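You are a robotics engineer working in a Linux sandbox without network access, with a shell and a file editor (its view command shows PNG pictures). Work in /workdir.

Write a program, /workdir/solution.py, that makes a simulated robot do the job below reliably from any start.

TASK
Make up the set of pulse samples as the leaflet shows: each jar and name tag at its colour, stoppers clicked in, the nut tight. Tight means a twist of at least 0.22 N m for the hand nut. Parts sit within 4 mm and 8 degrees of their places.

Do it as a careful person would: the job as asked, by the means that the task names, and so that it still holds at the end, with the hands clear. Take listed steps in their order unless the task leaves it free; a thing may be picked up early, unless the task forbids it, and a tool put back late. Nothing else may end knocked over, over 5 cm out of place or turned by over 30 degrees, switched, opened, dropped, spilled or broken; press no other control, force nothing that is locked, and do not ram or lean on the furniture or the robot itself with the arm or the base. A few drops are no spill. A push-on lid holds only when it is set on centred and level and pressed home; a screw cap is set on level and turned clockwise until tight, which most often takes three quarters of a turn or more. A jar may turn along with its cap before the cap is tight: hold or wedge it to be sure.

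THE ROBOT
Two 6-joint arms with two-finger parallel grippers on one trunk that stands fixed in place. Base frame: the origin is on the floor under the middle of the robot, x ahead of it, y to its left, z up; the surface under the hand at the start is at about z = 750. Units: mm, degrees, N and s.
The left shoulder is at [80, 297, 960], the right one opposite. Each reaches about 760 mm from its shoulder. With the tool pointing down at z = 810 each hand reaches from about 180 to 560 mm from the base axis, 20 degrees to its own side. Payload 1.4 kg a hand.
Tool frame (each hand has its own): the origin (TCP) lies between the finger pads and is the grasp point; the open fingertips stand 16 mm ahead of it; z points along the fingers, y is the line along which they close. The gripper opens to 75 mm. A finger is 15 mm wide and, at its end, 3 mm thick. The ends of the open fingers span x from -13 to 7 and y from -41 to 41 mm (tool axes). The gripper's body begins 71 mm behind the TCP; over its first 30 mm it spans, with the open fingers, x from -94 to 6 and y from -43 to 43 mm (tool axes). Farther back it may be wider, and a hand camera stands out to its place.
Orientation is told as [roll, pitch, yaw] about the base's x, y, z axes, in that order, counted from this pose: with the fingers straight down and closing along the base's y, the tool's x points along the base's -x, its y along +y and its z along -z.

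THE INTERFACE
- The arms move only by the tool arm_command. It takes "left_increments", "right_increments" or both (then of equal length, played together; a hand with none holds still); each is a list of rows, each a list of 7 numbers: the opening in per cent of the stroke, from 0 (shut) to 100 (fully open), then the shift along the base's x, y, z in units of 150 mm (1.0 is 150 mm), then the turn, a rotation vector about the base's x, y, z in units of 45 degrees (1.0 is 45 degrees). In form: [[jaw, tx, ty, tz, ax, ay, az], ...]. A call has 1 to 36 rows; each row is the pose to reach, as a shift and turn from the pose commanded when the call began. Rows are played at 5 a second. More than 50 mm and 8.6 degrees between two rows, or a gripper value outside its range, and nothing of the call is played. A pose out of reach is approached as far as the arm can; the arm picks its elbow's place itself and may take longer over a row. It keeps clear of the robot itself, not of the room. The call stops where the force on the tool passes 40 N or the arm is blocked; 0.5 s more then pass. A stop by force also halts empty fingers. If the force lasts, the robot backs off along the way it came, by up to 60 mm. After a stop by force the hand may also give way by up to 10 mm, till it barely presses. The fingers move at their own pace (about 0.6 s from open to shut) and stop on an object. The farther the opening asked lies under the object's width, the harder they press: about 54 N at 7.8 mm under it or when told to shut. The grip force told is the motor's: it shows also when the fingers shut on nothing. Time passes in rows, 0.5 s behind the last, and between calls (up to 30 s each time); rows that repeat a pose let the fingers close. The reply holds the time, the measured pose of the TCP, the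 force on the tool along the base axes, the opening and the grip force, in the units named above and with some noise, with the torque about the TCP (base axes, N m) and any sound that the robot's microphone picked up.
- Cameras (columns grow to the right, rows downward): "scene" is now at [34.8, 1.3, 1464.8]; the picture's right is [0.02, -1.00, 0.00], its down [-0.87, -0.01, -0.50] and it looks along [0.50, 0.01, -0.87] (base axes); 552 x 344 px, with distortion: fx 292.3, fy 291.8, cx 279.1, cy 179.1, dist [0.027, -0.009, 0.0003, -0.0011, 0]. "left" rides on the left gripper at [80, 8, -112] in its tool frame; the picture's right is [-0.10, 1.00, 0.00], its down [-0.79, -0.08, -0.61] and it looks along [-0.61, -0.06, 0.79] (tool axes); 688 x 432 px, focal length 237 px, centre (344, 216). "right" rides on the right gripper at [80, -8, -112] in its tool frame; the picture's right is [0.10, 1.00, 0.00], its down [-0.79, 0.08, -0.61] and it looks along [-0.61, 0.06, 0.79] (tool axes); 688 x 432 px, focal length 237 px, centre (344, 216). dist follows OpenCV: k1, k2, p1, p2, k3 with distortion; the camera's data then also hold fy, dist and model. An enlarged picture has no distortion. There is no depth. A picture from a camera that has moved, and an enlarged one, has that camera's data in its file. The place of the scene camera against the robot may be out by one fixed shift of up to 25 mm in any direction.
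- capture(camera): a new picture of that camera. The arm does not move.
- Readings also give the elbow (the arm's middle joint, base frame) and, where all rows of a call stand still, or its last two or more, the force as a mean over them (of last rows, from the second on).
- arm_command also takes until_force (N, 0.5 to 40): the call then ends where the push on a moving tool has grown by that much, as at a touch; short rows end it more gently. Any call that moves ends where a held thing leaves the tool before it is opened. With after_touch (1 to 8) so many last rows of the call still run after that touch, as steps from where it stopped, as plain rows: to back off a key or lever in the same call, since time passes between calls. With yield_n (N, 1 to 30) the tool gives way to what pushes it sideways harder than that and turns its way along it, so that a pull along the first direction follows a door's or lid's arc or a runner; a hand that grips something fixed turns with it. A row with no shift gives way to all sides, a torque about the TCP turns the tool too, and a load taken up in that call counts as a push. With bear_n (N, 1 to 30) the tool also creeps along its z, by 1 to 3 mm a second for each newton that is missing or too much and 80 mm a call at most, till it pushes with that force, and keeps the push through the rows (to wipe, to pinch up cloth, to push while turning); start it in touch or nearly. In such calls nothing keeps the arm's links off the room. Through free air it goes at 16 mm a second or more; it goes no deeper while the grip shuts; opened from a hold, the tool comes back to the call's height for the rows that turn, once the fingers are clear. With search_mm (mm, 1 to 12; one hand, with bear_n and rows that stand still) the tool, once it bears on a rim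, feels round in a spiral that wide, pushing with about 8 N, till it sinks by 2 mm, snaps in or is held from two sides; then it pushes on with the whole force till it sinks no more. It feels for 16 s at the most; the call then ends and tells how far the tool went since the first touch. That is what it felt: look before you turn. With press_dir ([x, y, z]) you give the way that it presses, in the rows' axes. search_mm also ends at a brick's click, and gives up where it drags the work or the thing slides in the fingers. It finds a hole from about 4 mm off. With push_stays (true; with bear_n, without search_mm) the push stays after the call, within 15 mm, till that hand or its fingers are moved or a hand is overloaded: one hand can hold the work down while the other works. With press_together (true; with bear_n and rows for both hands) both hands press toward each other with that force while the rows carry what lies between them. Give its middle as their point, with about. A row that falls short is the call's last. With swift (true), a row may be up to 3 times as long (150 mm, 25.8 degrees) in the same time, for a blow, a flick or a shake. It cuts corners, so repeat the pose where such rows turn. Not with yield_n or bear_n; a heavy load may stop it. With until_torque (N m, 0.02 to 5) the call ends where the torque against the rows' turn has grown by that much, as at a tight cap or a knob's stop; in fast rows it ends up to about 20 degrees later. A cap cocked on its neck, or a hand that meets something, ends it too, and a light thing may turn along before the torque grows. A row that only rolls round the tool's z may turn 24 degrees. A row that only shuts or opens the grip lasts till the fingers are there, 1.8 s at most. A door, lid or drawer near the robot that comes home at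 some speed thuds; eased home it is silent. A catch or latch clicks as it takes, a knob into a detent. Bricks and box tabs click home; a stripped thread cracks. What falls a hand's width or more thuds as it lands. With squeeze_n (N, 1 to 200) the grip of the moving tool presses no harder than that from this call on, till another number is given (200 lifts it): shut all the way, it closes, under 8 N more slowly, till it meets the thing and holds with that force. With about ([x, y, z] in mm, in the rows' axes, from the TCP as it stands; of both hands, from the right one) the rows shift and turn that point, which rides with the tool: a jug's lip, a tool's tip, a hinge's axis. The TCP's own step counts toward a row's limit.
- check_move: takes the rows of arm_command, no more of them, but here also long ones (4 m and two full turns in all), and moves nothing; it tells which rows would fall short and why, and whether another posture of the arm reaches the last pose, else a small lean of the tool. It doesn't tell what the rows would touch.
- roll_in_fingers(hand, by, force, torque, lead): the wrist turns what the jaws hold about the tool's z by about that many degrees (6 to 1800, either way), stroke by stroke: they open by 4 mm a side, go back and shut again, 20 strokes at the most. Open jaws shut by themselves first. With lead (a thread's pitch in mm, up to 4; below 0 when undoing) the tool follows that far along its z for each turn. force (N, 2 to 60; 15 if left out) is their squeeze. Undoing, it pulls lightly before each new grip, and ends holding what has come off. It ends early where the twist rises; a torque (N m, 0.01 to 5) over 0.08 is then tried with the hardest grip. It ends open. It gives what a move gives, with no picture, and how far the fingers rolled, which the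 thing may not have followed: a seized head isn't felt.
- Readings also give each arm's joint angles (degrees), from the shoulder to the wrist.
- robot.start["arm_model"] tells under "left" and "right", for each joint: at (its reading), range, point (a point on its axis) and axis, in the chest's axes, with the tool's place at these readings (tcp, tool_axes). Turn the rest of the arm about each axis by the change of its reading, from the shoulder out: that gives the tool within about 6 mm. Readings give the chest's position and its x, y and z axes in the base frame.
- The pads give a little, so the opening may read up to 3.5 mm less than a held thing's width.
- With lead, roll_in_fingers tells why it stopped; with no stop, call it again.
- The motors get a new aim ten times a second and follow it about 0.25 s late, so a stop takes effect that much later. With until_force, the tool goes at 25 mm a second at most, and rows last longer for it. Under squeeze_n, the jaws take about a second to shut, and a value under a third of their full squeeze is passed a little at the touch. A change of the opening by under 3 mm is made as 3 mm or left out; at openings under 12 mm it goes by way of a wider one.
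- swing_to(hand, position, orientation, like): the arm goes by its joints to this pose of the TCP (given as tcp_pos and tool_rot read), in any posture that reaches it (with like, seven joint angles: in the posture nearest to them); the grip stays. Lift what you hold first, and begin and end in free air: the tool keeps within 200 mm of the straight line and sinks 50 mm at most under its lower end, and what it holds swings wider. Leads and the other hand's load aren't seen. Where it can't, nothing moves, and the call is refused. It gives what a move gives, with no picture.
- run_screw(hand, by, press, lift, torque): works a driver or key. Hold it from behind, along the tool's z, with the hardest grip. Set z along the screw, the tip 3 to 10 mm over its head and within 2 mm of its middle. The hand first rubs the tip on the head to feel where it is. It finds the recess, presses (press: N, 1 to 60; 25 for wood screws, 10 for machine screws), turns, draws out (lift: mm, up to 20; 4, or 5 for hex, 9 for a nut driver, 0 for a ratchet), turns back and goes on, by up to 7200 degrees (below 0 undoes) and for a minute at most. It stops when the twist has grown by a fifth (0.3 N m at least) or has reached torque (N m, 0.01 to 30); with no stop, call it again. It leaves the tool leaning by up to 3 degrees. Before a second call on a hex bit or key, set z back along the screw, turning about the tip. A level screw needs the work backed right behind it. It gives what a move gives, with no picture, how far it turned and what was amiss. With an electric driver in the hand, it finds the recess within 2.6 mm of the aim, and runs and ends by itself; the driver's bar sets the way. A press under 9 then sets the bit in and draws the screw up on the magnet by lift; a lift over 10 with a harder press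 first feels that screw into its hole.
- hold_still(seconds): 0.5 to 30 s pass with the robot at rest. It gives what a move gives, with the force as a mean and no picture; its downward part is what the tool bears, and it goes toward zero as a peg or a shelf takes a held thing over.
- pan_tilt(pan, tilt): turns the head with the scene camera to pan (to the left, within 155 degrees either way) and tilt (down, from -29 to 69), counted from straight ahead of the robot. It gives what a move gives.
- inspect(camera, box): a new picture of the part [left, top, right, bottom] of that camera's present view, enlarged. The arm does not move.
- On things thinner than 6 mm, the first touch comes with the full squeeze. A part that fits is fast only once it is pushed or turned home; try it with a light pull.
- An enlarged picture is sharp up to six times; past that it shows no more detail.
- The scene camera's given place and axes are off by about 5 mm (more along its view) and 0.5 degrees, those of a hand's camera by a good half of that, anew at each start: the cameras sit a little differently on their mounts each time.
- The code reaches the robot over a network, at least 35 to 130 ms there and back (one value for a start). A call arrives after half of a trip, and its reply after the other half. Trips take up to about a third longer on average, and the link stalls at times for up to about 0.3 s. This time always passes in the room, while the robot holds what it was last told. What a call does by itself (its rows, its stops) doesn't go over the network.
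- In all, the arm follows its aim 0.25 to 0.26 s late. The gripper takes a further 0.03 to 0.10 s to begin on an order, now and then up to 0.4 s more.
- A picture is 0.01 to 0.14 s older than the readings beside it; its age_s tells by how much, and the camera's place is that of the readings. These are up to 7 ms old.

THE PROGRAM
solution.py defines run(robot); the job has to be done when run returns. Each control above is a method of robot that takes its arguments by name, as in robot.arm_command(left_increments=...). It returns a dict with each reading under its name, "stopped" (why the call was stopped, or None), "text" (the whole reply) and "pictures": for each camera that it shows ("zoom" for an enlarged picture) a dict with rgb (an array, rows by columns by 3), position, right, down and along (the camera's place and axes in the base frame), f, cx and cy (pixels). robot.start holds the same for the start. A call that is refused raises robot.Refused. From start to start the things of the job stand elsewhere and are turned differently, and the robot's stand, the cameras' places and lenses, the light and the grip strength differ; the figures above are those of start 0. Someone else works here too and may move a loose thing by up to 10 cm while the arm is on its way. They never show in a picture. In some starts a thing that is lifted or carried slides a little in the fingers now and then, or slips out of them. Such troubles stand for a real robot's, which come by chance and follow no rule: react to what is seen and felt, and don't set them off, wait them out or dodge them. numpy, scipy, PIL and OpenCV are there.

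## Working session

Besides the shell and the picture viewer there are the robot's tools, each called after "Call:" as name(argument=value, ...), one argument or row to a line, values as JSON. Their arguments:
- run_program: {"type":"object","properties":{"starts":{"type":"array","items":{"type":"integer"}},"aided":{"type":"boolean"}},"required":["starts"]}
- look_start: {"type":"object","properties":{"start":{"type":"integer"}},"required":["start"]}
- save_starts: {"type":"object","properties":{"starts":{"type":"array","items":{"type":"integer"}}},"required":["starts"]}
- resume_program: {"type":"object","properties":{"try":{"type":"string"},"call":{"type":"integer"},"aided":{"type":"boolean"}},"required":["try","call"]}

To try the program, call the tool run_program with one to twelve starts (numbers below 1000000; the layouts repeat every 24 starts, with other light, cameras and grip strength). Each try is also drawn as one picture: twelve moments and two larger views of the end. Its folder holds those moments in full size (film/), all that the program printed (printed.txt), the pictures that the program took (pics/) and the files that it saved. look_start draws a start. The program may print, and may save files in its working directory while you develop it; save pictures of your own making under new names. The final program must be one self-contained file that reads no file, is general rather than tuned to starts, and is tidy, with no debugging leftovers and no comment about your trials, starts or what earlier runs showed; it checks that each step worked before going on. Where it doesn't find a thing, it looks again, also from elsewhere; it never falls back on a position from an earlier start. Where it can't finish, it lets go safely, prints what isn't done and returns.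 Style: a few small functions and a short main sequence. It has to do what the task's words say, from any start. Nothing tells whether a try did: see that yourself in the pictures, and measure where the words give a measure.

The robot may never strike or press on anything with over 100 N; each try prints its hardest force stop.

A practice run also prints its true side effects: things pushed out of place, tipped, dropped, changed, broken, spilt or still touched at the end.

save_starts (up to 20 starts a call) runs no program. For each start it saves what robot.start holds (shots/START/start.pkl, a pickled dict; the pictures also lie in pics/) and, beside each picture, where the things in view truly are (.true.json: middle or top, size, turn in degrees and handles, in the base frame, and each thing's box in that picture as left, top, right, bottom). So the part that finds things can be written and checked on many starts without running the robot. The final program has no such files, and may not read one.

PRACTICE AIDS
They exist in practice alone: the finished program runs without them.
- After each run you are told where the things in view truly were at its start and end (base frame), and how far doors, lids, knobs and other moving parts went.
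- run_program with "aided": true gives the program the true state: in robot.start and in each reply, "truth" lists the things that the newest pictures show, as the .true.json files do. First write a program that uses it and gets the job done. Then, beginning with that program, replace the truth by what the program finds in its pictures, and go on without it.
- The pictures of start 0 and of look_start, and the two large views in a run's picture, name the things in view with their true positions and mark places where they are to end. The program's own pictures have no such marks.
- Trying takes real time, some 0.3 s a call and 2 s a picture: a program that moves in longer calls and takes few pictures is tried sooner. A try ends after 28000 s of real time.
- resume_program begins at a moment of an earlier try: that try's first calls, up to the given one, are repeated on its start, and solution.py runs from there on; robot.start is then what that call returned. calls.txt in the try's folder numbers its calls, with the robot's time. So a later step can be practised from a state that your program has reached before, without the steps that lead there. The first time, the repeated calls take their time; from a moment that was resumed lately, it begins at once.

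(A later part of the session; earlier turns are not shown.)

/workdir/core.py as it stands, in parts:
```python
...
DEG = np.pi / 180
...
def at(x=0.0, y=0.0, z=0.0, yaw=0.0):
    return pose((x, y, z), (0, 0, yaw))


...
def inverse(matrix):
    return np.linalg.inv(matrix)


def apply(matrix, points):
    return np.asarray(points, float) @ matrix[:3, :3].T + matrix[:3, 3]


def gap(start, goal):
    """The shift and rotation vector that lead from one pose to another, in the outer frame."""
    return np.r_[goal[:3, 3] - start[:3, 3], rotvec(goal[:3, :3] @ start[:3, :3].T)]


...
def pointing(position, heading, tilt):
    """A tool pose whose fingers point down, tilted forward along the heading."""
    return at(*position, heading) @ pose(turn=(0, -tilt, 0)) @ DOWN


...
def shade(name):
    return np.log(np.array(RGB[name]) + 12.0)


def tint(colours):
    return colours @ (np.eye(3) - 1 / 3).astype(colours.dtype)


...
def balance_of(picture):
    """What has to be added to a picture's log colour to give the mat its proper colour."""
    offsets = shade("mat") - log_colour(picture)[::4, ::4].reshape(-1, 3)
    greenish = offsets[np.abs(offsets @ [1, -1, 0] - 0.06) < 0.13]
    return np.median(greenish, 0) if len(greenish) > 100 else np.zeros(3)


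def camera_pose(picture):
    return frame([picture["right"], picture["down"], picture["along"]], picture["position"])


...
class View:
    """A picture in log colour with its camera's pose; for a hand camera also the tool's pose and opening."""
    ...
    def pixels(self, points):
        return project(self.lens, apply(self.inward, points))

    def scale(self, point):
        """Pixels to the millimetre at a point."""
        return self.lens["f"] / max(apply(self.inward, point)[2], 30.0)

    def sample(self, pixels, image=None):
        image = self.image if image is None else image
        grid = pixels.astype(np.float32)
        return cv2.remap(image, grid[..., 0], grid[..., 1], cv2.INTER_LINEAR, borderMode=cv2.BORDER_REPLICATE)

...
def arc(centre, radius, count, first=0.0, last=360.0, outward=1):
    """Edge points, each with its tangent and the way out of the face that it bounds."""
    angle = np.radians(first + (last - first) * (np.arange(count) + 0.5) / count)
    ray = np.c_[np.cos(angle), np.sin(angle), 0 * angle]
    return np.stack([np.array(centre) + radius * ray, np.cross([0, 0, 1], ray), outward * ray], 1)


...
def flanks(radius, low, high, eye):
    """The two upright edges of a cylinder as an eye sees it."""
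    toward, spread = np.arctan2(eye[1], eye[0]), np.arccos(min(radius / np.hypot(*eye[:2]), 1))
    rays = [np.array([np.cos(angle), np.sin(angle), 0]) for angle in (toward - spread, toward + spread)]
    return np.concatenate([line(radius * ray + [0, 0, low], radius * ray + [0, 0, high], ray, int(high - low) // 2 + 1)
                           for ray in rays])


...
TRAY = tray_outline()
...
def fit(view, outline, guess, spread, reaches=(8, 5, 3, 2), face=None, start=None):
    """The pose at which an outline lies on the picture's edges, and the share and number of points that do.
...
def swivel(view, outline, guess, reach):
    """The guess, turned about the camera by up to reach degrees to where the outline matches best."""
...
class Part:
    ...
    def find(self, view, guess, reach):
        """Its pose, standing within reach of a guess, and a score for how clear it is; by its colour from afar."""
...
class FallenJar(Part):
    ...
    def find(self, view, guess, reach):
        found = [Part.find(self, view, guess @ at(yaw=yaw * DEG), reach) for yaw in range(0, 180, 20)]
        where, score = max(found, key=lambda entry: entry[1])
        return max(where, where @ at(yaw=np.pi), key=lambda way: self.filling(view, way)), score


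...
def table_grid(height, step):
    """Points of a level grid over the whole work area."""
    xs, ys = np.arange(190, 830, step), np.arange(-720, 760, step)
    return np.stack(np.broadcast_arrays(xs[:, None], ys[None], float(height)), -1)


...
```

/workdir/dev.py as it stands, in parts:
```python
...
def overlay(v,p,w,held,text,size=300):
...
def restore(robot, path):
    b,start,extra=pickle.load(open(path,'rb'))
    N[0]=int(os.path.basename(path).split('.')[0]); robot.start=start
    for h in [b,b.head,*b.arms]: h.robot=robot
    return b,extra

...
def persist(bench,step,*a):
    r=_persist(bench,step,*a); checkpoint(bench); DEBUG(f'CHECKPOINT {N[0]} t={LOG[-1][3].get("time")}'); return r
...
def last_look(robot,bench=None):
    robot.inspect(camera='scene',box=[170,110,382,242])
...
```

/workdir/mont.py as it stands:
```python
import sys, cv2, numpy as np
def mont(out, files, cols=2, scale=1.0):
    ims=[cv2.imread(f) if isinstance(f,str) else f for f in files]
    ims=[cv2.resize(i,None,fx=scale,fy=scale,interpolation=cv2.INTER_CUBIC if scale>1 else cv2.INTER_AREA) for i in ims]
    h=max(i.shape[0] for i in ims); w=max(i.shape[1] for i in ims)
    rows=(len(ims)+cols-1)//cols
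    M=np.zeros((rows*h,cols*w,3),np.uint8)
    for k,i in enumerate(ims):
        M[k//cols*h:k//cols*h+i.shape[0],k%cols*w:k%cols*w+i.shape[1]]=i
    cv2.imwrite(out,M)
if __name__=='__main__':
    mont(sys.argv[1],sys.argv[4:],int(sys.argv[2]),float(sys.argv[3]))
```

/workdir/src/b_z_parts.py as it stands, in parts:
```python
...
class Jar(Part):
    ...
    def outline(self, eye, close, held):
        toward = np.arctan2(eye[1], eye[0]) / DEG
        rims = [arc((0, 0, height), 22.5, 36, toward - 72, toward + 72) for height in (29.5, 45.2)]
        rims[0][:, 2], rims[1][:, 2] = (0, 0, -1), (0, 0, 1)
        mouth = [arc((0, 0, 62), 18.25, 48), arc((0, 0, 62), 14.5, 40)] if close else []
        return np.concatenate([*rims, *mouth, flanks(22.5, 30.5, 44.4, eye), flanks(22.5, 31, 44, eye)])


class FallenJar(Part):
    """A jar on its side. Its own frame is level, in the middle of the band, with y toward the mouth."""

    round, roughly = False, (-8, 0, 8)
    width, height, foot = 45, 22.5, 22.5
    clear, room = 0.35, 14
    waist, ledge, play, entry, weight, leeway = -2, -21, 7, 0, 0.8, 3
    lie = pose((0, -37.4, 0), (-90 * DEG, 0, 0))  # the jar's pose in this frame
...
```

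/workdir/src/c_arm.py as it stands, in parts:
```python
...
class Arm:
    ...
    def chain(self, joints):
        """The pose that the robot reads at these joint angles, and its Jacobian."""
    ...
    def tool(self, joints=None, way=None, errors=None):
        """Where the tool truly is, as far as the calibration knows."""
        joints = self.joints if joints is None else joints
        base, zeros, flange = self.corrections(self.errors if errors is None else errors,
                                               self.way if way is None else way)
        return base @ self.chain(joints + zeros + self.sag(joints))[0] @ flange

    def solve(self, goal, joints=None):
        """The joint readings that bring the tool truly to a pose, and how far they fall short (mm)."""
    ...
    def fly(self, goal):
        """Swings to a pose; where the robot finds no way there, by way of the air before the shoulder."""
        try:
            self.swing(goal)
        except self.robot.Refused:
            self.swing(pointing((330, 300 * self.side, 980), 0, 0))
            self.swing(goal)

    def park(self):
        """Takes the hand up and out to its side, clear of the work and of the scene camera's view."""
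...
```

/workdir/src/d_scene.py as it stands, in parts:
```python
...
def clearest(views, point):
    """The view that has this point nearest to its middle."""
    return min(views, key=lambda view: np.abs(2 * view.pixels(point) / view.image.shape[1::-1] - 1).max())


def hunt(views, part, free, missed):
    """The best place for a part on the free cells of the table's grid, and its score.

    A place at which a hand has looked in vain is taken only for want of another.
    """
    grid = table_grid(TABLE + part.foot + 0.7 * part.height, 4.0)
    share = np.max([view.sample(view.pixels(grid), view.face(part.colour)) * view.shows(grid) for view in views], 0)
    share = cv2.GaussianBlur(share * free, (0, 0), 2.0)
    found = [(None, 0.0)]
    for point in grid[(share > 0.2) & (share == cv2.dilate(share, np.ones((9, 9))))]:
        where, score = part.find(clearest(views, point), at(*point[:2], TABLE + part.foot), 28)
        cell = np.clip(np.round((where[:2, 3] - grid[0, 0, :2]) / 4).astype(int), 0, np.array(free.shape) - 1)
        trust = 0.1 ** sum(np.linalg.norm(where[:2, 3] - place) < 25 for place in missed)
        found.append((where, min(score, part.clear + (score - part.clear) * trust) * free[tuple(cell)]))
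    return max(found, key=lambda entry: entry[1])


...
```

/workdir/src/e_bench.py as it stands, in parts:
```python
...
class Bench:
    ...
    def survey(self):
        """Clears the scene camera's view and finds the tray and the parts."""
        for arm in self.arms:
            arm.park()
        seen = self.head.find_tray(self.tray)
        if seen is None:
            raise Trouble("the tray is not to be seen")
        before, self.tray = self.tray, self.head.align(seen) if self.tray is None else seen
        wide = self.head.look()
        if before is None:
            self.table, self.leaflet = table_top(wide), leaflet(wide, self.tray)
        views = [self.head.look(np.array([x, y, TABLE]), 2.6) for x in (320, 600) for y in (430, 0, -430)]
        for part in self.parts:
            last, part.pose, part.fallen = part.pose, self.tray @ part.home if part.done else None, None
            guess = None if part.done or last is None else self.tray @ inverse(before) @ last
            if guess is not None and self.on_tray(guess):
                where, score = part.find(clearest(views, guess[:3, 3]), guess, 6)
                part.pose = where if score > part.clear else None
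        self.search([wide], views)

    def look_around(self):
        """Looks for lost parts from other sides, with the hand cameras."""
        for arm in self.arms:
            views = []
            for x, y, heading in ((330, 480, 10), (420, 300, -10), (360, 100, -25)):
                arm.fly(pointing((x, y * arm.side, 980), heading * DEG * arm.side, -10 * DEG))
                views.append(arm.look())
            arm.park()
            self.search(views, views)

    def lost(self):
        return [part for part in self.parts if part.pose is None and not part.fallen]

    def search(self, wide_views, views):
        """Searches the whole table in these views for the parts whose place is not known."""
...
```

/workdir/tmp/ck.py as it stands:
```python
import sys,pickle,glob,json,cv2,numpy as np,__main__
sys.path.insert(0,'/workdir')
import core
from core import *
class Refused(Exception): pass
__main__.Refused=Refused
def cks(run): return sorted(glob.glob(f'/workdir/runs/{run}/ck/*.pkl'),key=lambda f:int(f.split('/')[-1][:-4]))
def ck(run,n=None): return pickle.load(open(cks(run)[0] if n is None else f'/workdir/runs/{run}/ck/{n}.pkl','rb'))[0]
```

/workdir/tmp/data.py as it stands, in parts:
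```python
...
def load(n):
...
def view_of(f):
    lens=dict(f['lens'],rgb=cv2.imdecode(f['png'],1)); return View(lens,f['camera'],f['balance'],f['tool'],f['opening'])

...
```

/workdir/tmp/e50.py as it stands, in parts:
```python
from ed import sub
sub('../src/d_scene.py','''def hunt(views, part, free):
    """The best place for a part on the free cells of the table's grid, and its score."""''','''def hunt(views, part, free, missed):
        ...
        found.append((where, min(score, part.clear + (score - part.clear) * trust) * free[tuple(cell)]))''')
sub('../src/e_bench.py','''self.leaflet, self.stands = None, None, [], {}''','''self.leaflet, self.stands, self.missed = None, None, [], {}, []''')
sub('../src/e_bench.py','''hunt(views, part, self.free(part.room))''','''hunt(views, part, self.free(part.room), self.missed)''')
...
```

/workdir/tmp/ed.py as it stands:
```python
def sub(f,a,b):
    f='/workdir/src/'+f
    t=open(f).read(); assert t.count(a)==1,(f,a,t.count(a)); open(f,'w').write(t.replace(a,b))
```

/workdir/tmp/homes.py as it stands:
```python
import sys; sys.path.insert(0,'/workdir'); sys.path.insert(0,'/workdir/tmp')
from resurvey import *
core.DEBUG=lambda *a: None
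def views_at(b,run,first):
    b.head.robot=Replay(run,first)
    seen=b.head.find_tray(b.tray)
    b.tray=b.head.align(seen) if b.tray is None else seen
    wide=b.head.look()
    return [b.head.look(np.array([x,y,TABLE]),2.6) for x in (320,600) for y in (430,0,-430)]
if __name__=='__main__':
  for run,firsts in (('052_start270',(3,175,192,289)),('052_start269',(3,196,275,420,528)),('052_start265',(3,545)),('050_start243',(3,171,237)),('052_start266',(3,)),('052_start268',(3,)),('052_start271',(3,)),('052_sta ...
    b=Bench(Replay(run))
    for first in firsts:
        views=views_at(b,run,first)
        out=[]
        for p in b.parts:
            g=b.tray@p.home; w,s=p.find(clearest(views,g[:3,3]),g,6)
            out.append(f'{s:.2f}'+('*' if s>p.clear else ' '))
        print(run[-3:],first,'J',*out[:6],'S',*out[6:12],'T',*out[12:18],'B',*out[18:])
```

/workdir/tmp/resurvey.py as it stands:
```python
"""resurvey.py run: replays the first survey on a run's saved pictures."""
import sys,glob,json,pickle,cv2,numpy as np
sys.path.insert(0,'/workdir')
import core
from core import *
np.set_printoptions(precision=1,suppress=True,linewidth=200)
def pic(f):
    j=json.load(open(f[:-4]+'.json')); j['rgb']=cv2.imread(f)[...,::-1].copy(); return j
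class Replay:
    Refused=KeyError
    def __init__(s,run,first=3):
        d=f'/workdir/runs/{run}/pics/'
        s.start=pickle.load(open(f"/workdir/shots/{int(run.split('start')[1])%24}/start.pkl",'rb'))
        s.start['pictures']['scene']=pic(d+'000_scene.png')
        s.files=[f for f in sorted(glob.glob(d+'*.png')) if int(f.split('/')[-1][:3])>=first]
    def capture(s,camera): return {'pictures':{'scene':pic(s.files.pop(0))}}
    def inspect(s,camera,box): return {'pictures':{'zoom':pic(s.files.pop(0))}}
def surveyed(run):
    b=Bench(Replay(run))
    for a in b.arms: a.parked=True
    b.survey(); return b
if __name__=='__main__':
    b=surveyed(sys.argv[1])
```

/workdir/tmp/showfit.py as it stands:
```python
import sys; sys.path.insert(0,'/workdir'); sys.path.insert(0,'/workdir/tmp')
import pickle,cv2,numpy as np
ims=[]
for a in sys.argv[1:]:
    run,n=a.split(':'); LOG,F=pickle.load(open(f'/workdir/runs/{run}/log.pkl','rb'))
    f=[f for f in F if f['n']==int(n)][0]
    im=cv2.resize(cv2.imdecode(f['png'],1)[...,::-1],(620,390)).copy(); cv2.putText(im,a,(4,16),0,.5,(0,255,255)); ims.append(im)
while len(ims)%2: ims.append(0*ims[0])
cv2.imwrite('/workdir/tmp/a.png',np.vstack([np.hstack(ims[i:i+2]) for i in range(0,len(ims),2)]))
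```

```bash
cd /workdir/tmp; python3 - <<'EOF'
from ed import sub
sub('e_bench.py',"""                where, score = part.find(clearest(views, guess[:3, 3]), guess, 6)
                part.pose = where if score > part.clear else None
        self.search([wide], views)
""","""                where, score = part.find(clearest(views, guess[:3, 3]), guess, 6)
                part.pose = where if score > part.clear else None
        self.search([wide], views)
        for part in self.lost():  # one that got out of the hand may have dropped into its place
            home = self.tray @ part.home
            if part.handled and not misses(self.missed, home):
                where, score = part.find(clearest(views, home[:3, 3]), home, 6)
                part.pose = where if score > part.clear - 0.06 else None
""")
sub('d_scene.py','''def hunt(views, part, free, missed):''','''def misses(missed, where):
    """How often a hand has looked at a place in vain."""
    return sum(np.linalg.norm(where[:2, 3] - place) < 25 for place in missed)


def hunt(views, part, free, missed):''')
sub('d_scene.py',"""        trust = 0.1 ** sum(np.linalg.norm(where[:2, 3] - place) < 25 for place in missed)
""","""        trust = 0.1 ** misses(missed, where)
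""")
EOF
cd ..; ./build.sh; cat > tmp/r269.py <<'EOF'
import sys; sys.path.insert(0,'/workdir'); sys.path.insert(0,'/workdir/tmp')
from resurvey import *
import time, inspect
src=inspect.getsource(core.hunt)
for thr in (0.2,0.12,0.08,0.05):
    exec(src.replace('share > 0.2',f'share > {thr}'),core.__dict__)
    core.DEBUG=lambda *a: None
    run='052_start269'; t=time.process_time()
    b=surveyed(run); t1=time.process_time()-t
    core.DEBUG=lambda *a: print(*a) if 'jar' in str(a) else None
    b.head.robot=Replay(run,83); t=time.process_time(); b.survey(); print(thr,t1,time.process_time()-t)
EOF
python3 tmp/r269.py
```

```text
   search stopper of the black jar 0.95 [ 605.6 -473.5  750. ]
   search stopper of the red jar 0.94 [ 473.3 -454.7  750. ]
   search stopper of the green jar 0.93 [ 638.7 -386.2  750. ]
   search stopper of the yellow jar 0.93 [ 427.1 -368.9  750. ]
   search stopper of the white jar 0.91 [ 363.8 -312.   750. ]
   search stopper of the orange jar 0.9 [ 590.8 -305.5  750. ]
   search green jar 0.57 [487.6 276.9 750. ]
   search orange jar 0.63 [271.6 381.7 750. ]
   search red jar 0.0 None
   search fallen red jar 0.0 None
   search yellow jar 0.63 [451.5 475.9 750. ]
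   search black jar 0.52 [486.5 353.9 750. ]
   search white jar 0.5 [410.1 303.2 750. ]
0.2 7.290367288000001 7.372815028000001
   search stopper of the black jar 0.95 [ 605.6 -473.5  750. ]
   search stopper of the red jar 0.94 [ 473.3 -454.7  750. ]
   search stopper of the green jar 0.93 [ 638.7 -386.2  750. ]
   search stopper of the yellow jar 0.93 [ 427.1 -368.9  750. ]
   search stopper of the white jar 0.91 [ 363.8 -312.   750. ]
   search stopper of the orange jar 0.9 [ 590.8 -305.5  750. ]
   search green jar 0.57 [487.6 276.9 750. ]
   search orange jar 0.63 [271.6 381.7 750. ]
   search red jar 0.04 [222.8  71.3 750. ]
   search fallen red jar 0.0 None
   search yellow jar 0.63 [451.5 475.9 750. ]
   search black jar 0.52 [486.5 353.9 750. ]
   search white jar 0.5 [410.1 303.2 750. ]
0.12 11.421959886 10.559388128000002
   search stopper of the black jar 0.95 [ 605.6 -473.5  750. ]
   search stopper of the red jar 0.94 [ 473.3 -454.7  750. ]
   search stopper of the green jar 0.93 [ 638.7 -386.2  750. ]
   search stopper of the yellow jar 0.93 [ 427.1 -368.9  750. ]
   search stopper of the white jar 0.91 [ 363.8 -312.   750. ]
   search stopper of the orange jar 0.9 [ 590.8 -305.5  750. ]
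   search green jar 0.57 [487.6 276.9 750. ]
   search orange jar 0.63 [271.6 381.7 750. ]
   search red jar 0.04 [222.8  71.3 750. ]
   search fallen red jar 0.0 None
   search yellow jar 0.63 [451.5 475.9 750. ]
   search black jar 0.52 [486.5 353.9 750. ]
   search white jar 0.5 [410.1 303.2 750. ]
0.08 16.075082995000002 15.127290305999999
   search stopper of the black jar 0.95 [ 605.6 -473.5  750. ]
   search stopper of the red jar 0.94 [ 473.3 -454.7  750. ]
   search stopper of the green jar 0.93 [ 638.7 -386.2  750. ]
   search stopper of the yellow jar 0.93 [ 427.1 -368.9  750. ]
   search stopper of the white jar 0.91 [ 363.8 -312.   750. ]
   search stopper of the orange jar 0.9 [ 590.8 -305.5  750. ]
   search green jar 0.57 [487.6 276.9 750. ]
   search orange jar 0.63 [271.6 381.7 750. ]
   search red jar 0.04 [222.8  71.3 750. ]
   search fallen red jar 0.0 None
   search yellow jar 0.63 [451.5 475.9 750. ]
   search black jar 0.52 [486.5 353.9 750. ]
   search white jar 0.5 [410.1 303.2 750. ]
0.05 16.653314045000002 16.53901753599999
```

```bash
cd /workdir; ls runs/052_start269/pics | sed -n 30,90p | tr '\n' ' '; python3 - <<'EOF'
import cv2,numpy as np,glob
d='/workdir/runs/052_start269/pics/'
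fs=[glob.glob(d+f'{n:03d}_*.png')[0] for n in (85,87)]
ims=[cv2.resize(cv2.imread(f),(700,436)) for f in fs]
cv2.imwrite('/workdir/tmp/a.png',np.hstack(ims))
EOF
```

```text
020_left.png 022_left.json 022_left.png 025_left.json 025_left.png 027_left.json 027_left.png 030_left.json 030_left.png 033_left.json 033_left.png 035_left.json 035_left.png 041_zoom.json 041_zoom.png 044_right.json 044_right.png 046_right.json 046_right.png 049_right.json 049_right.png 051_right.json 051_right.png 054_right.json 054_right.png 056_right.json 056_right.png 059_right.json 059_right.png 061_right.json 061_right.png 065_scene.json 065_scene.png 066_zoom.json 066_zoom.png 067_scene.json 067_scene.png 068_zoom.json 068_zoom.png 069_zoom.json 069_zoom.png 070_zoom.json 070_zoom.png 071_zoom.json 071_zoom.png 072_zoom.json 072_zoom.png 073_zoom.json 073_zoom.png 077_zoom.json 077_zoom.png 083_scene.json 083_scene.png 084_zoom.json 084_zoom.png 085_scene.json 085_scene.png 086_zoom.json 086_zoom.png 087_zoom.json 087_zoom.png 
```

View /workdir/tmp/a.png

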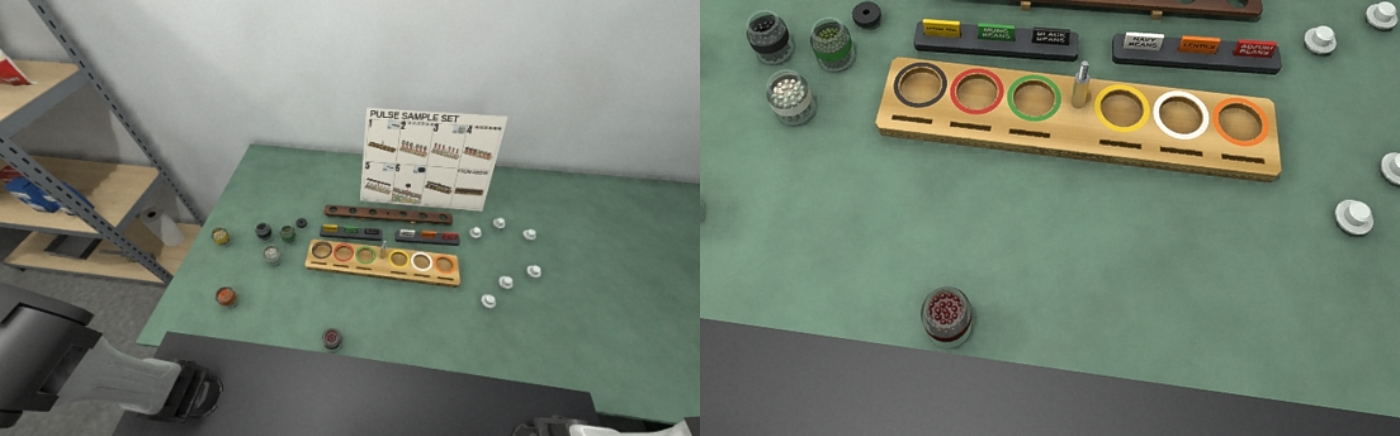

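```bash
cd /workdir; cat > tmp/r269b.py <<'EOF'
import sys; sys.path.insert(0,'/workdir'); sys.path.insert(0,'/workdir/tmp')
from homes import *
import dev
core.DEBUG=lambda *a: None
run='052_start269'
b=surveyed(run)
views=views_at(b,run,83)
p=b.jars[1]
g=at(203,92,750); v=clearest(views,g[:3,3])
for x,y in ((203,92),(222,71),(210,80)):
    w,s=p.find(v,at(x,y,750),28); print(w[:3,3],s)
w,s=p.find(v,at(203,92,750),4); print(w[:3,3],s)
for q in b.jars[1:2]: q.pose=None
free=b.free(14); grid=table_grid(0,4.0)
j=np.argmin(abs(grid[0,:,1]-92)); print(grid[:12,j,0],free[:12,j],b.table[:12,j])
im=dev.overlay(v,p,w,False,'',500)
face=v.face('red'); c=v.pixels(apply(w,(0,0,31))); sc=v.scale(w[:3,3]); k=500/(88*sc)
M=np.array([[k,0,250-k*c[0]],[0,k,250-k*c[1]]]); f=cv2.warpAffine((face*255).astype(np.uint8),M,(500,500))
cv2.imwrite('/workdir/tmp/a.png',np.hstack([im,cv2.cvtColor(f,8)]))
EOF
python3 tmp/r269b.py
```

```text
[224.47  74.27 750.  ] 0.032820184
[218.44  72.43 750.  ] 0.11134973
[222.85  71.3  750.  ] 0.04149321
[203.53  88.27 750.  ] 0.1101561
[190. 194. 198. 202. 206. 210. 214. 218. 222. 226. 230. 234.] [False False  True  True  True  True  True  True  True  True  True  True] [ True  True  True  True  True  True  True  True  True  True  True  True]
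```

View /workdir/tmp/a.png

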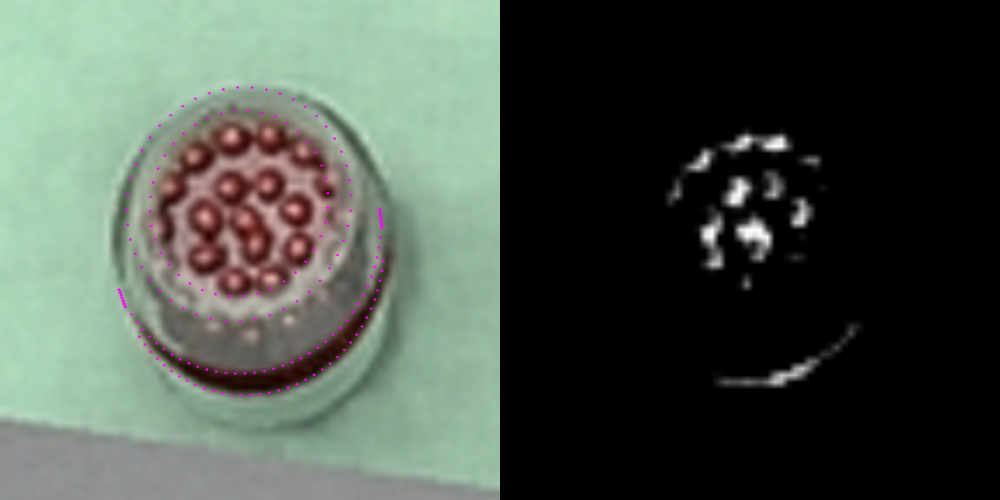

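```bash
cd /workdir/tmp; python3 - <<'EOF'
from ed import sub
sub('e_bench.py',"""            for x, y, heading in ((330, 480, 10), (420, 300, -10), (360, 100, -25)):
                arm.fly(pointing((x, y * arm.side, 980), heading * DEG * arm.side, -10 * DEG))
""","""            for x, y, heading, tilt in ((330, 480, 10, -10), (420, 300, -10, -10), (360, 100, -25, -10),
                                        (310, 290, -90, 22)):
                arm.fly(pointing((x, y * arm.side, 980), heading * DEG * arm.side, tilt * DEG))
""")
sub('b_z_parts.py','''        return np.concatenate([*rims, *mouth, flanks(22.5, 30.5, 44.4, eye), flanks(22.5, 31, 44, eye)])
''','''        return np.concatenate([*rims, *mouth, flanks(22.5, 30.5, 44.4, eye), flanks(22.5, 31, 44, eye)])

    def spot(self, view, guess, reach):
        """As for any part, but a jar whose band has another colour scores nothing."""
        where, share = super().spot(view, guess, reach)
        toward = np.arctan2(*apply(inverse(where), view.eye)[1::-1]) / DEG
        band = view.pixels(apply(where, arc((0, 0, 37.4), 22.5, 24, toward - 60, toward + 60)[:, 0]))
        strange = np.linalg.norm(tint(view.sample(band[None])[0] - shade(self.colour)), axis=1)
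        return where, share * (np.percentile(strange, 20) < 0.3)
''')
EOF
cd ..; ./build.sh; cat > tmp/bandtest.py <<'EOF'
import sys; sys.path.insert(0,'/workdir'); sys.path.insert(0,'/workdir/tmp')
from data import *
from ck import ck
res={}
for d in sorted(glob.glob('/workdir/runs/05[12]_start*'))+sorted(glob.glob('/workdir/runs/04[0-9]_start*')):
    try: LOG,F=pickle.load(open(d+'/log.pkl','rb'))
    except Exception: continue
    for f in F:
        if f['cls']=='Jar' and not f['held'] and f['spread'][0]==8 and f['score']>0.55:
            view=view_of(f); where=f['where']
            toward=np.arctan2(*apply(inverse(where),view.eye)[1::-1])/DEG
            band=view.pixels(apply(where,arc((0,0,37.4),22.5,24,toward-60,toward+60)[:,0]))
            s=np.percentile(np.linalg.norm(tint(view.sample(band[None])[0]-shade(f['colour'])),axis=1),20)
            res.setdefault(f['colour'],[]).append((round(float(s),2),d[-12:],f['n']))
for c,v in res.items(): print(c,len(v),sorted(v)[::-1][:7])
b=ck('052_start269')
for a in b.arms:
    for x in (270,290,310):
        g=pointing((x,290*a.side,980),-90*DEG*a.side,22*DEG); j,s=a.solve(g); print(j/DEG,s,(g@a.mount)[:3,3])
print(a.limits.T/DEG)
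EOF
python3 tmp/bandtest.py; ls runs/052_start269/ck; grep -n "" runs/052_start269/calls.txt | sed -n 72,95p | cut -c1-150
```

```text
red 50 [(0.07, '052_start274', 82), (0.07, '052_start270', 80), (0.07, '052_start266', 102), (0.06, '052_start279', 63), (0.06, '052_start276', 135), (0.06, '052_start271', 114), (0.05, '052_start279', 65)]
orange 87 [(0.08, '052_start266', 169), (0.08, '049_start230', 106), (0.08, '049_start206', 106), (0.07, '052_start277', 97), (0.07, '052_start269', 110), (0.07, '049_start230', 109), (0.07, '049_start206', 108)]
white 73 [(0.6, '052_start269', 194), (0.1, '052_start277', 141), (0.1, '049_start206', 101), (0.09, '052_start265', 108), (0.08, '052_start276', 114), (0.07, '052_start271', 145), (0.07, '049_start230', 101)]
green 56 [(0.11, '052_start275', 133), (0.11, '052_start271', 167), (0.1, '052_start279', 209), (0.1, '052_start277', 196), (0.1, '052_start266', 118), (0.1, '052_start265', 160), (0.1, '049_start206', 186)]
black 51 [(0.08, '052_start279', 108), (0.06, '052_start275', 149), (0.05, '052_start270', 189), (0.05, '052_start269', 354), (0.05, '052_start268', 117), (0.05, '052_start266', 151), (0.05, '051_start243', 186)]
yellow 75 [(0.09, '049_start230', 243), (0.08, '052_start277', 161), (0.07, '052_start277', 163), (0.07, '052_start270', 224), (0.07, '049_start230', 228), (0.07, '049_start206', 221), (0.07, '049_start206', 205)]
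[ -2.39  -9.44 112.29  80.93  68.94 -91.31] 5.28560490811931e-05 [ 276.08  403.51 1053.43]
[ -2.16  -5.13 108.58  80.21  68.94 -91.06] 8.114954641655021e-05 [ 296.08  403.51 1053.43]
[ -1.96  -0.84 104.54  79.85  68.93 -90.85] 9.219041680095858e-05 [ 316.08  403.51 1053.43]
[ -5.28 -12.59 114.    79.94  67.41 -90.21] 6.144390934609498e-05 [ 278.13 -402.45 1051.6 ]
[ -4.88  -8.28 110.55  78.88  67.39 -89.78] 6.295640656524085e-05 [ 298.13 -402.45 1051.6 ]
[ -4.55  -3.99 106.78  78.2   67.38 -89.42] 7.775674674935165e-05 [ 318.13 -402.45 1051.6 ]
[[-145.  -85.    5.  -85.    5. -115.]
 [ 170.  115.  172.   85.  175.  115.]]
125.pkl
280.pkl
325.pkl
354.pkl
62.pkl
72:72 113.0 s capture
73:73 113.1 s inspect
74:74 113.3 s inspect
75:75 113.4 s inspect
76:76 113.5 s inspect
77:77 113.6 s inspect
78:78 113.7 s inspect
79:79 122.0 s swing_to
80:80 122.1 s capture
81:81 123.3 s swing_to
82:82 123.4 s capture
83:83 124.6 s swing_to
84:84 124.7 s capture
85:85 126.9 s swing_to
86:86 128.8 s swing_to
87:87 128.9 s capture
88:88 130.1 s swing_to
89:89 130.2 s capture
90:90 131.5 s swing_to
91:91 131.6 s capture
92:92 133.8 s swing_to
93:93 138.1 s swing_to
94:94 141.1 s arm_command
95:95 141.2 s inspect
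```

```bash
cd /workdir; cat tmp/sol_full.py; cat > solution.py <<'EOF'
import sys; sys.path.insert(0,'/workdir')
from dev import *
import dev
@guarded
def run(robot):
    b,_=restore(robot,'/workdir/runs/052_start269/ck/62.pkl')
    b.survey()
    core.persist(b,fit_next,[b.jars[1]])
    for a in b.arms: a.park()
    last_look(robot)
EOF
```

```text
import sys; sys.path.insert(0,'/workdir')
from dev import full as run
```

Call:
resume_program(
  try="052_start269",
  call=78,
)

```text
start 269: the program crashed; ended at 337 s after 202 calls; force stops 0; side effects: none; picture: runs/053_start269/film.png
truly, at the start (base frame, mm): black sample jar middle [495.0, 351.0, 781.0], turned -167.0 degrees; black name tag middle [545.0, 19.0, 772.0], turned -87.0 degrees; red sample jar middle [217.0, 179.0, 781.0], turned -129.0 degrees; red name tag middle [559.0, -224.0, 772.0], turned -87.0 degrees; green sample jar middle [494.0, 274.0, 781.0], turned -174.0 degrees; green name tag middle [542.0, 84.0, 772.0], turned -87.0 degrees; yellow sample jar middle [460.0, 473.0, 781.0], turned 62.0 degrees; yellow name tag middle [538.0, 150.0, 772.0], turned -87.0 degrees; white sample jar middle [417.0, 300.0, 781.0], turned -133.0 degrees; white name tag middle [552.0, -92.0, 772.0], turned -87.0 degrees; orange sample jar middle [279.0, 380.0, 781.0], turned -7.0 degrees; orange name tag middle [555.0, -158.0, 772.0], turned -87.0 degrees; keeper bar middle [626.0, -27.0, 769.0], turned -87.0 degrees; small stopper middle [593.0, -309.0, 765.0], turned -139.0 degrees; small stopper middle [429.0, -372.0, 765.0], turned 109.0 degrees; small stopper middle [366.0, -315.0, 765.0], turned 72.0 degrees
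truly, at the end (base frame, mm): black sample jar middle [495.0, 351.0, 781.0], turned -167.0 degrees; black name tag middle [545.0, 19.0, 772.0], turned -87.0 degrees; red sample jar middle [209.0, 85.0, 781.0], turned -145.0 degrees; red name tag middle [559.0, -224.0, 772.0], turned -87.0 degrees; green sample jar middle [494.0, 274.0, 781.0], turned -174.0 degrees; green name tag middle [542.0, 84.0, 772.0], turned -87.0 degrees; yellow name tag middle [538.0, 150.0, 772.0], turned -87.0 degrees; white sample jar middle [417.0, 300.0, 781.0], turned -133.0 degrees; white name tag middle [552.0, -92.0, 772.0], turned -87.0 degrees; orange sample jar middle [279.0, 380.0, 781.0], turned -7.0 degrees; orange name tag middle [555.0, -158.0, 772.0], turned -87.0 degrees; keeper bar middle [626.0, -27.0, 769.0], turned -87.0 degrees; small stopper middle [593.0, -309.0, 765.0], turned -139.0 degrees; small stopper middle [429.0, -372.0, 765.0], turned 109.0 degrees; small stopper middle [366.0, -315.0, 765.0], turned 72.0 degrees; small stopper middle [608.0, -478.0, 765.0], turned 177.0 degrees
Setback: the red jar is not where it was
Setback: the red jar is not where it was
Setback: the red jar is not where it was
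Setback: the red jar is not where it was
Setback: the red jar is not where it was
Setback: the red jar is not where it was
real 286s calls 264
Traceback (most recent call last):
  File "/workdir/dev.py", line 54, in run
    try: job(robot)
         ~~~^^^^^^^
  File "solution.py", line 8, in run
    core.persist(b,fit_next,[b.jars[1]])
    ~~~~~~~~~~~~^^^^^^^^^^^^^^^^^^^^^^^^
  File "/workdir/dev.py", line 74, in persist
    r=_persist(bench,step,*a); checkpoint(bench); DEBUG(f'CHECKPOINT {N[0]} t={LOG[-1][3].get("time")}'); return r
  File "/workdir/core.py", line 1646, in persist
    raise Trouble("too many setbacks")
core.Trouble: too many setbacks
```

```bash
cd /workdir; grep -v "stopper\|tag\|trim" runs/053_start269/log.txt | head -80; ls runs/053_start269/pics/*left.png
```

```text
   search keeper bar 0.76 [620.46 -22.01 763.99]
   search green jar 0.57 [488.24 276.92 750.  ]
   search orange jar 0.63 [271.58 381.69 750.  ]
   search red jar 0.0 None
   search fallen red jar 0.0 None
   search yellow jar 0.63 [451.44 475.96 750.  ]
   search black jar 0.52 [486.52 353.93 750.  ]
   search white jar 0.5 [410.16 303.19 750.  ]
   search hand nut 0.86 [551.35 254.82 750.  ]
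   search red jar 0.75 [218.44  79.48 750.  ]
red jar left tilt 0 [218.44  79.48 750.  ] -> [454.73  99.43 757.5 ]
   [92] see red jar: 0.40 d[-12.54   0.11   0.68] r[ 0.01 -0.    0.  ]
FAILED the red jar is not where it was
SETBACK the red jar is not where it was
   search keeper bar 0.76 [620.44 -22.   763.99]
   search green jar 0.57 [488.29 277.06 750.  ]
   search orange jar 0.63 [271.58 381.69 750.  ]
   search red jar 0.0 None
   search fallen red jar 0.0 None
   search yellow jar 0.63 [451.48 475.98 750.  ]
   search black jar 0.52 [486.57 353.87 750.  ]
   search white jar 0.51 [410.14 303.19 750.  ]
   search hand nut 0.86 [551.29 254.79 750.  ]
   search red jar 0.33 [223.91  76.04 750.  ]
   search fallen red jar 0.34 (array([238.27,  97.94, 772.5 ]), np.float64(-46.95131733405765))
red jar left tilt 0 [223.91  76.04 750.  ] -> [454.65  99.4  757.51]
   [126] see red jar: 0.47 d[-8.74 -5.88 -1.07] r[ 0.01  0.04 -0.  ]
FAILED the red jar is not where it was
SETBACK the red jar is not where it was
   search keeper bar 0.75 [620.46 -22.02 763.99]
   search green jar 0.58 [487.55 276.95 750.  ]
   search orange jar 0.63 [271.59 381.68 750.  ]
   search red jar 0.0 None
   search fallen red jar 0.0 None
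   search yellow jar 0.63 [451.51 475.95 750.  ]
   search black jar 0.51 [486.51 353.88 750.  ]
   search white jar 0.5 [410.15 303.17 750.  ]
   search hand nut 0.86 [551.3 254.8 750. ]
   search red jar 0.28 [215.62  79.91 750.  ]
   search fallen red jar 0.32 (array([224.33, 105.89, 772.5 ]), np.float64(-27.107071590877535))
red jar left tilt 15 [215.62  79.91 750.  ] -> [330.  80. 750.]
   [160] see red jar: 0.57 d[-7.31  0.35 -2.79] r[ 0.08 -0.16  0.  ]
FAILED the red jar is not where it was
SETBACK the red jar is not where it was
   search keeper bar 0.76 [620.44 -22.   763.99]
   search green jar 0.57 [488.09 276.85 750.  ]
   search orange jar 0.63 [271.62 381.71 750.  ]
   search red jar 0.0 None
   search fallen red jar 0.0 None
   search yellow jar 0.63 [451.46 475.99 750.  ]
   search black jar 0.51 [486.54 353.81 750.  ]
   search white jar 0.5 [410.13 303.23 750.  ]
   search hand nut 0.85 [551.35 254.8  750.  ]
   search red jar 0.28 [220.48  77.59 750.  ]
   search fallen red jar 0.34 (array([235.26,  99.99, 772.5 ]), np.float64(-44.26182402818231))
red jar left tilt 0 [220.48  77.59 750.  ] -> [454.65  99.4  757.51]
   [194] see red jar: 0.46 d[-3.67  6.39 -2.31] r[-0.03 -0.03  0.  ]
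FAILED the red jar is not where it was
SETBACK the red jar is not where it was
   search keeper bar 0.75 [620.44 -22.   763.99]
   search green jar 0.57 [488.36 277.07 750.  ]
   search orange jar 0.63 [271.56 381.64 750.  ]
   search red jar 0.0 None
   search fallen red jar 0.0 None
   search yellow jar 0.63 [451.46 476.   750.  ]
   search black jar 0.52 [486.59 353.85 750.  ]
   search white jar 0.5 [410.14 303.22 750.  ]
   search hand nut 0.86 [551.34 254.79 750.  ]
   search red jar 0.28 [224.68  74.74 750.  ]
   search fallen red jar 0.32 (array([239.64,  96.92, 772.5 ]), np.float64(-49.61633844884695))
red jar left tilt 0 [224.68  74.74 750.  ] -> [454.66  99.41 757.51]
   [228] see red jar: 0.42 d[-11.66   8.16  -0.44] r[ 0.    0.01 -0.  ]
FAILED the red jar is not where it was
SETBACK the red jar is not where it was
   search keeper bar 0.75 [620.46 -21.99 763.99]
   search green jar 0.58 [487.79 276.92 750.  ]
   search orange jar 0.63 [271.56 381.68 750.  ]
   search red jar 0.0 None
   search fallen red jar 0.0 None
   search yellow jar 0.63 [451.49 475.97 750.  ]
runs/053_start269/pics/104_left.png
runs/053_start269/pics/106_left.png
runs/053_start269/pics/108_left.png
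runs/053_start269/pics/110_left.png
runs/053_start269/pics/142_left.png
runs/053_start269/pics/144_left.png
runs/053_start269/pics/146_left.png
runs/053_start269/pics/148_left.png
runs/053_start269/pics/179_left.png
runs/053_start269/pics/182_left.png
runs/053_start269/pics/184_left.png
runs/053_start269/pics/186_left.png
runs/053_start269/pics/216_left.png
runs/053_start269/pics/218_left.png
runs/053_start269/pics/220_left.png
runs/053_start269/pics/223_left.png
runs/053_start269/pics/252_left.png
runs/053_start269/pics/254_left.png
runs/053_start269/pics/256_left.png
runs/053_start269/pics/258_left.png
runs/053_start269/pics/288_left.png
runs/053_start269/pics/290_left.png
runs/053_start269/pics/292_left.png
runs/053_start269/pics/294_left.png
```

```bash
cd /workdir; python3 tmp/showfit.py 053_start269:92 053_start269:160; python3 - <<'EOF'
import cv2,numpy as np
a=cv2.imread('/workdir/tmp/a.png'); b=cv2.resize(cv2.imread('/workdir/runs/053_start269/pics/110_left.png'),(620,390))
f=cv2.imread('/workdir/runs/053_start269/fits0.png'); print(f.shape)
f=cv2.resize(np.vstack([f[:300,:900],f[:300,900:1800]]),(620,390))
cv2.imwrite('/workdir/tmp/a.png',np.vstack([a,np.hstack([b,f])]))
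EOF
```

```text
(300, 1800, 3)
```

View /workdir/tmp/a.png

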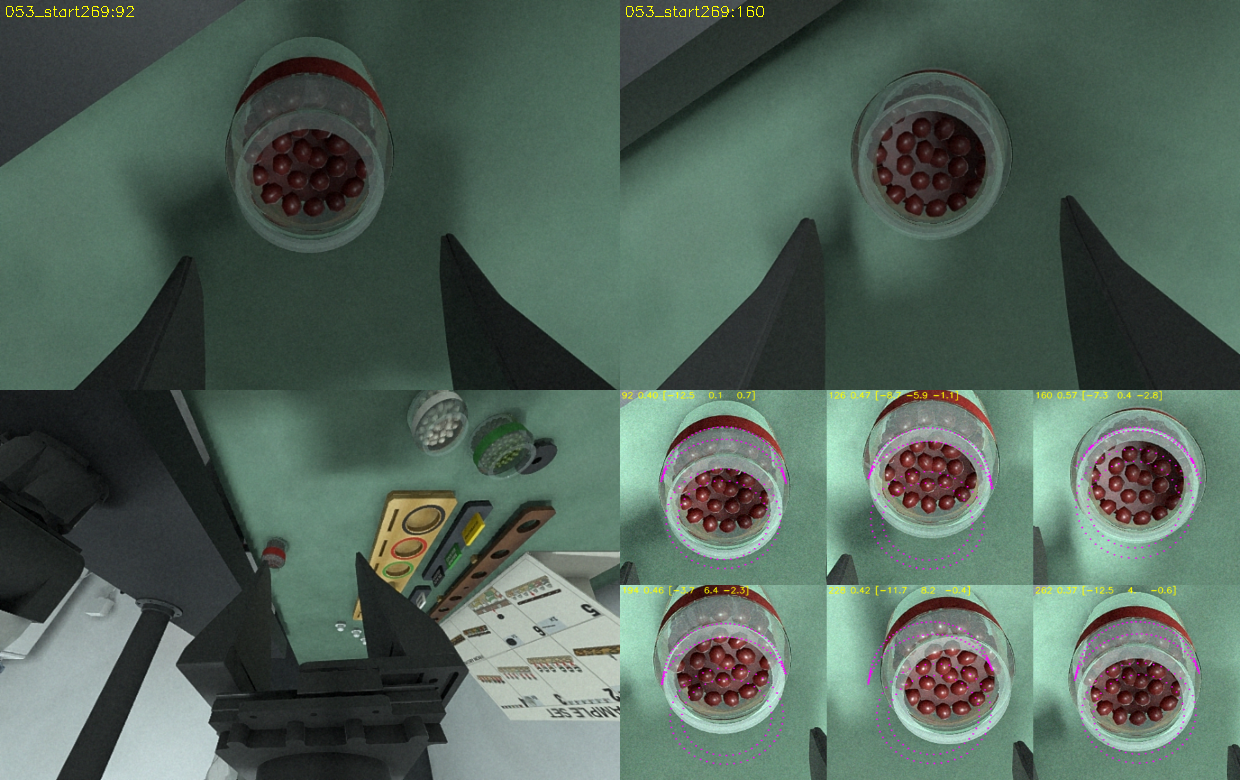

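```bash
cd /workdir; cat > tmp/la.py <<'EOF'
import sys; sys.path.insert(0,'/workdir'); sys.path.insert(0,'/workdir/tmp')
from resurvey import *
from ck import ck
import time
def hand_view(arm,f,nominal):
    p=pic(f); shown=camera_pose(p)@inverse(arm.read_mount)
    j=arm.solve(shown)[0]
    for _ in range(6):
        read,jac=arm.chain(j); j=j+np.linalg.solve(jac,gap(read,shown))
    arm.joints=j
    return View(p,arm.tool()@arm.mount,balance_of(p),arm.tool(),60)
for run,ckrun,lo,hi in (('053_start269','052_start269',100,125),('052_start270','052_start270',297,312),('052_start269','052_start269',428,451)):
    b=ck(ckrun)
    for f in sorted(glob.glob(f'/workdir/runs/{run}/pics/*t.png')):
        n=int(f.split('/')[-1][:3])
        if not lo<=n<=hi: continue
        arm=b.arms['right' in f]; view=hand_view(arm,f,None); t=time.time()
        guess=swivel(view,TRAY,b.tray,3)
        seen,share,count=fit(view,TRAY,guess,(2,2,2,0.5,0.5,0.5),(4,3,2,2))
        fix=b.tray@inverse(seen)
        print(run,n,arm.name,'share %.2f'%share,count,gap(view.camera,fix@view.camera)/np.repeat([1,DEG],3),'swivel',gap(view.camera,b.tray@inverse(guess)@view.camera)[3:]/DEG,'%.1fs'%(time.time()-t))
        if n==110:
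            for cam in (view.camera,fix@view.camera,b.tray@inverse(guess)@view.camera):
                v=View(view.lens,cam,balance_of(view.lens)); w,s=b.jars[1].find(v,at(210,85,750),28); print('   ',w[:3,3],s)
EOF
python3 tmp/la.py
```

```text
053_start269 104 left share 0.91 183 [ 0.7 -0.6 -2.9 -0.4 -0.8 -0.2] swivel [ 0.7 -2.6 -1.7] 0.0s
053_start269 106 left share 0.89 326 [ 2.4 -4.4 -0.4 -0.2  0.2 -1.5] swivel [-0.7  0.3 -1.1] 0.0s
053_start269 108 left share 0.86 356 [-3.3 -4.3 -0.  -0.   0.1 -1.8] swivel [-0.1 -0.  -3.1] 0.0s
053_start269 110 left share 0.76 305 [-9.4  1.  -7.   0.6  3.   1.2] swivel [ 1.6  3.5 -0.2] 0.0s
    [218.4  79.6 750. ] 0.6770543
    [203.7  86.6 750. ] 0.6565973
    [201.9  89.9 750. ] 0.6722908
053_start269 114 right share 0.69 232 [ 1.7  1.7 -1.4  0.1 -0.7 -0.3] swivel [-0.1 -1.3  0. ] 0.0s
053_start269 116 right share 0.77 500 [ 2.   3.2 -0.9  0.3  0.3  1.2] swivel [0.9 0.3 1. ] 0.0s
053_start269 118 right share 0.84 561 [-1.7  4.4  0.6  0.1 -0.   1.7] swivel [0.3 0.1 2.5] 0.0s
053_start269 120 right share 0.71 348 [-3.4 -1.7  1.3 -0.4  2.  -1.9] swivel [-0.1  2.6 -1.5] 0.0s
052_start270 299 left share 0.54 160 [ 0.4  0.6 -0.5 -0.2 -0.3 -0. ] swivel [ 0.1 -0.7 -0. ] 0.0s
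052_start270 301 left share 0.64 41 [10.3 -0.7  1.2 -0.9 -1.4 -0.1] swivel [-1.  -1.4  1.8] 0.0s
052_start270 303 left share 0.57 156 [-1.2 -1.2 -1.7 -0.3  0.3 -0.8] swivel [-0.5  0.3 -1.2] 0.0s
052_start270 306 right share 0.52 153 [ 0.5  2.3  2.8  0.2  0.3 -0.4] swivel [ 1.   1.2 -1.3] 0.0s
052_start270 308 right share 0.54 320 [ 2.2  1.6 -1.3  0.4  0.6  0.6] swivel [0.5 0.2 0.5] 0.0s
052_start270 310 right share 0.60 432 [ 0.6 -0.3  1.1  0.2  0.5  0.5] swivel [0.4 0.2 0.5] 0.0s
052_start269 430 left share 0.68 155 [ 0.4 -6.4 -0.9 -0.3 -0.8 -0.3] swivel [ 0.2 -2.6 -2.2] 0.0s
052_start269 432 left share 0.33 12 [ 0.8  2.  -1.8 -3.  -2.2  1.7] swivel [-2.9 -2.2  1.8] 0.0s
052_start269 434 left share 0.62 264 [ -1.6 -11.8   0.5   0.1   0.8  -2.2] swivel [-0.8  1.3 -2.3] 0.0s
052_start269 437 right share 0.55 181 [-2.8 -4.5 -6.8  0.6 -0.9 -0.3] swivel [-0.1 -0.7  0. ] 0.0s
052_start269 439 right share 0.62 403 [ 0.5 -2.8 -1.7  0.3  0.4  1.3] swivel [-0.6 -0.1  1.5] 0.0s
052_start269 441 right share 0.66 452 [-2.5 -2.8  1.2 -0.   0.4  1.5] swivel [-0.5  0.5  2. ] 0.0s
```

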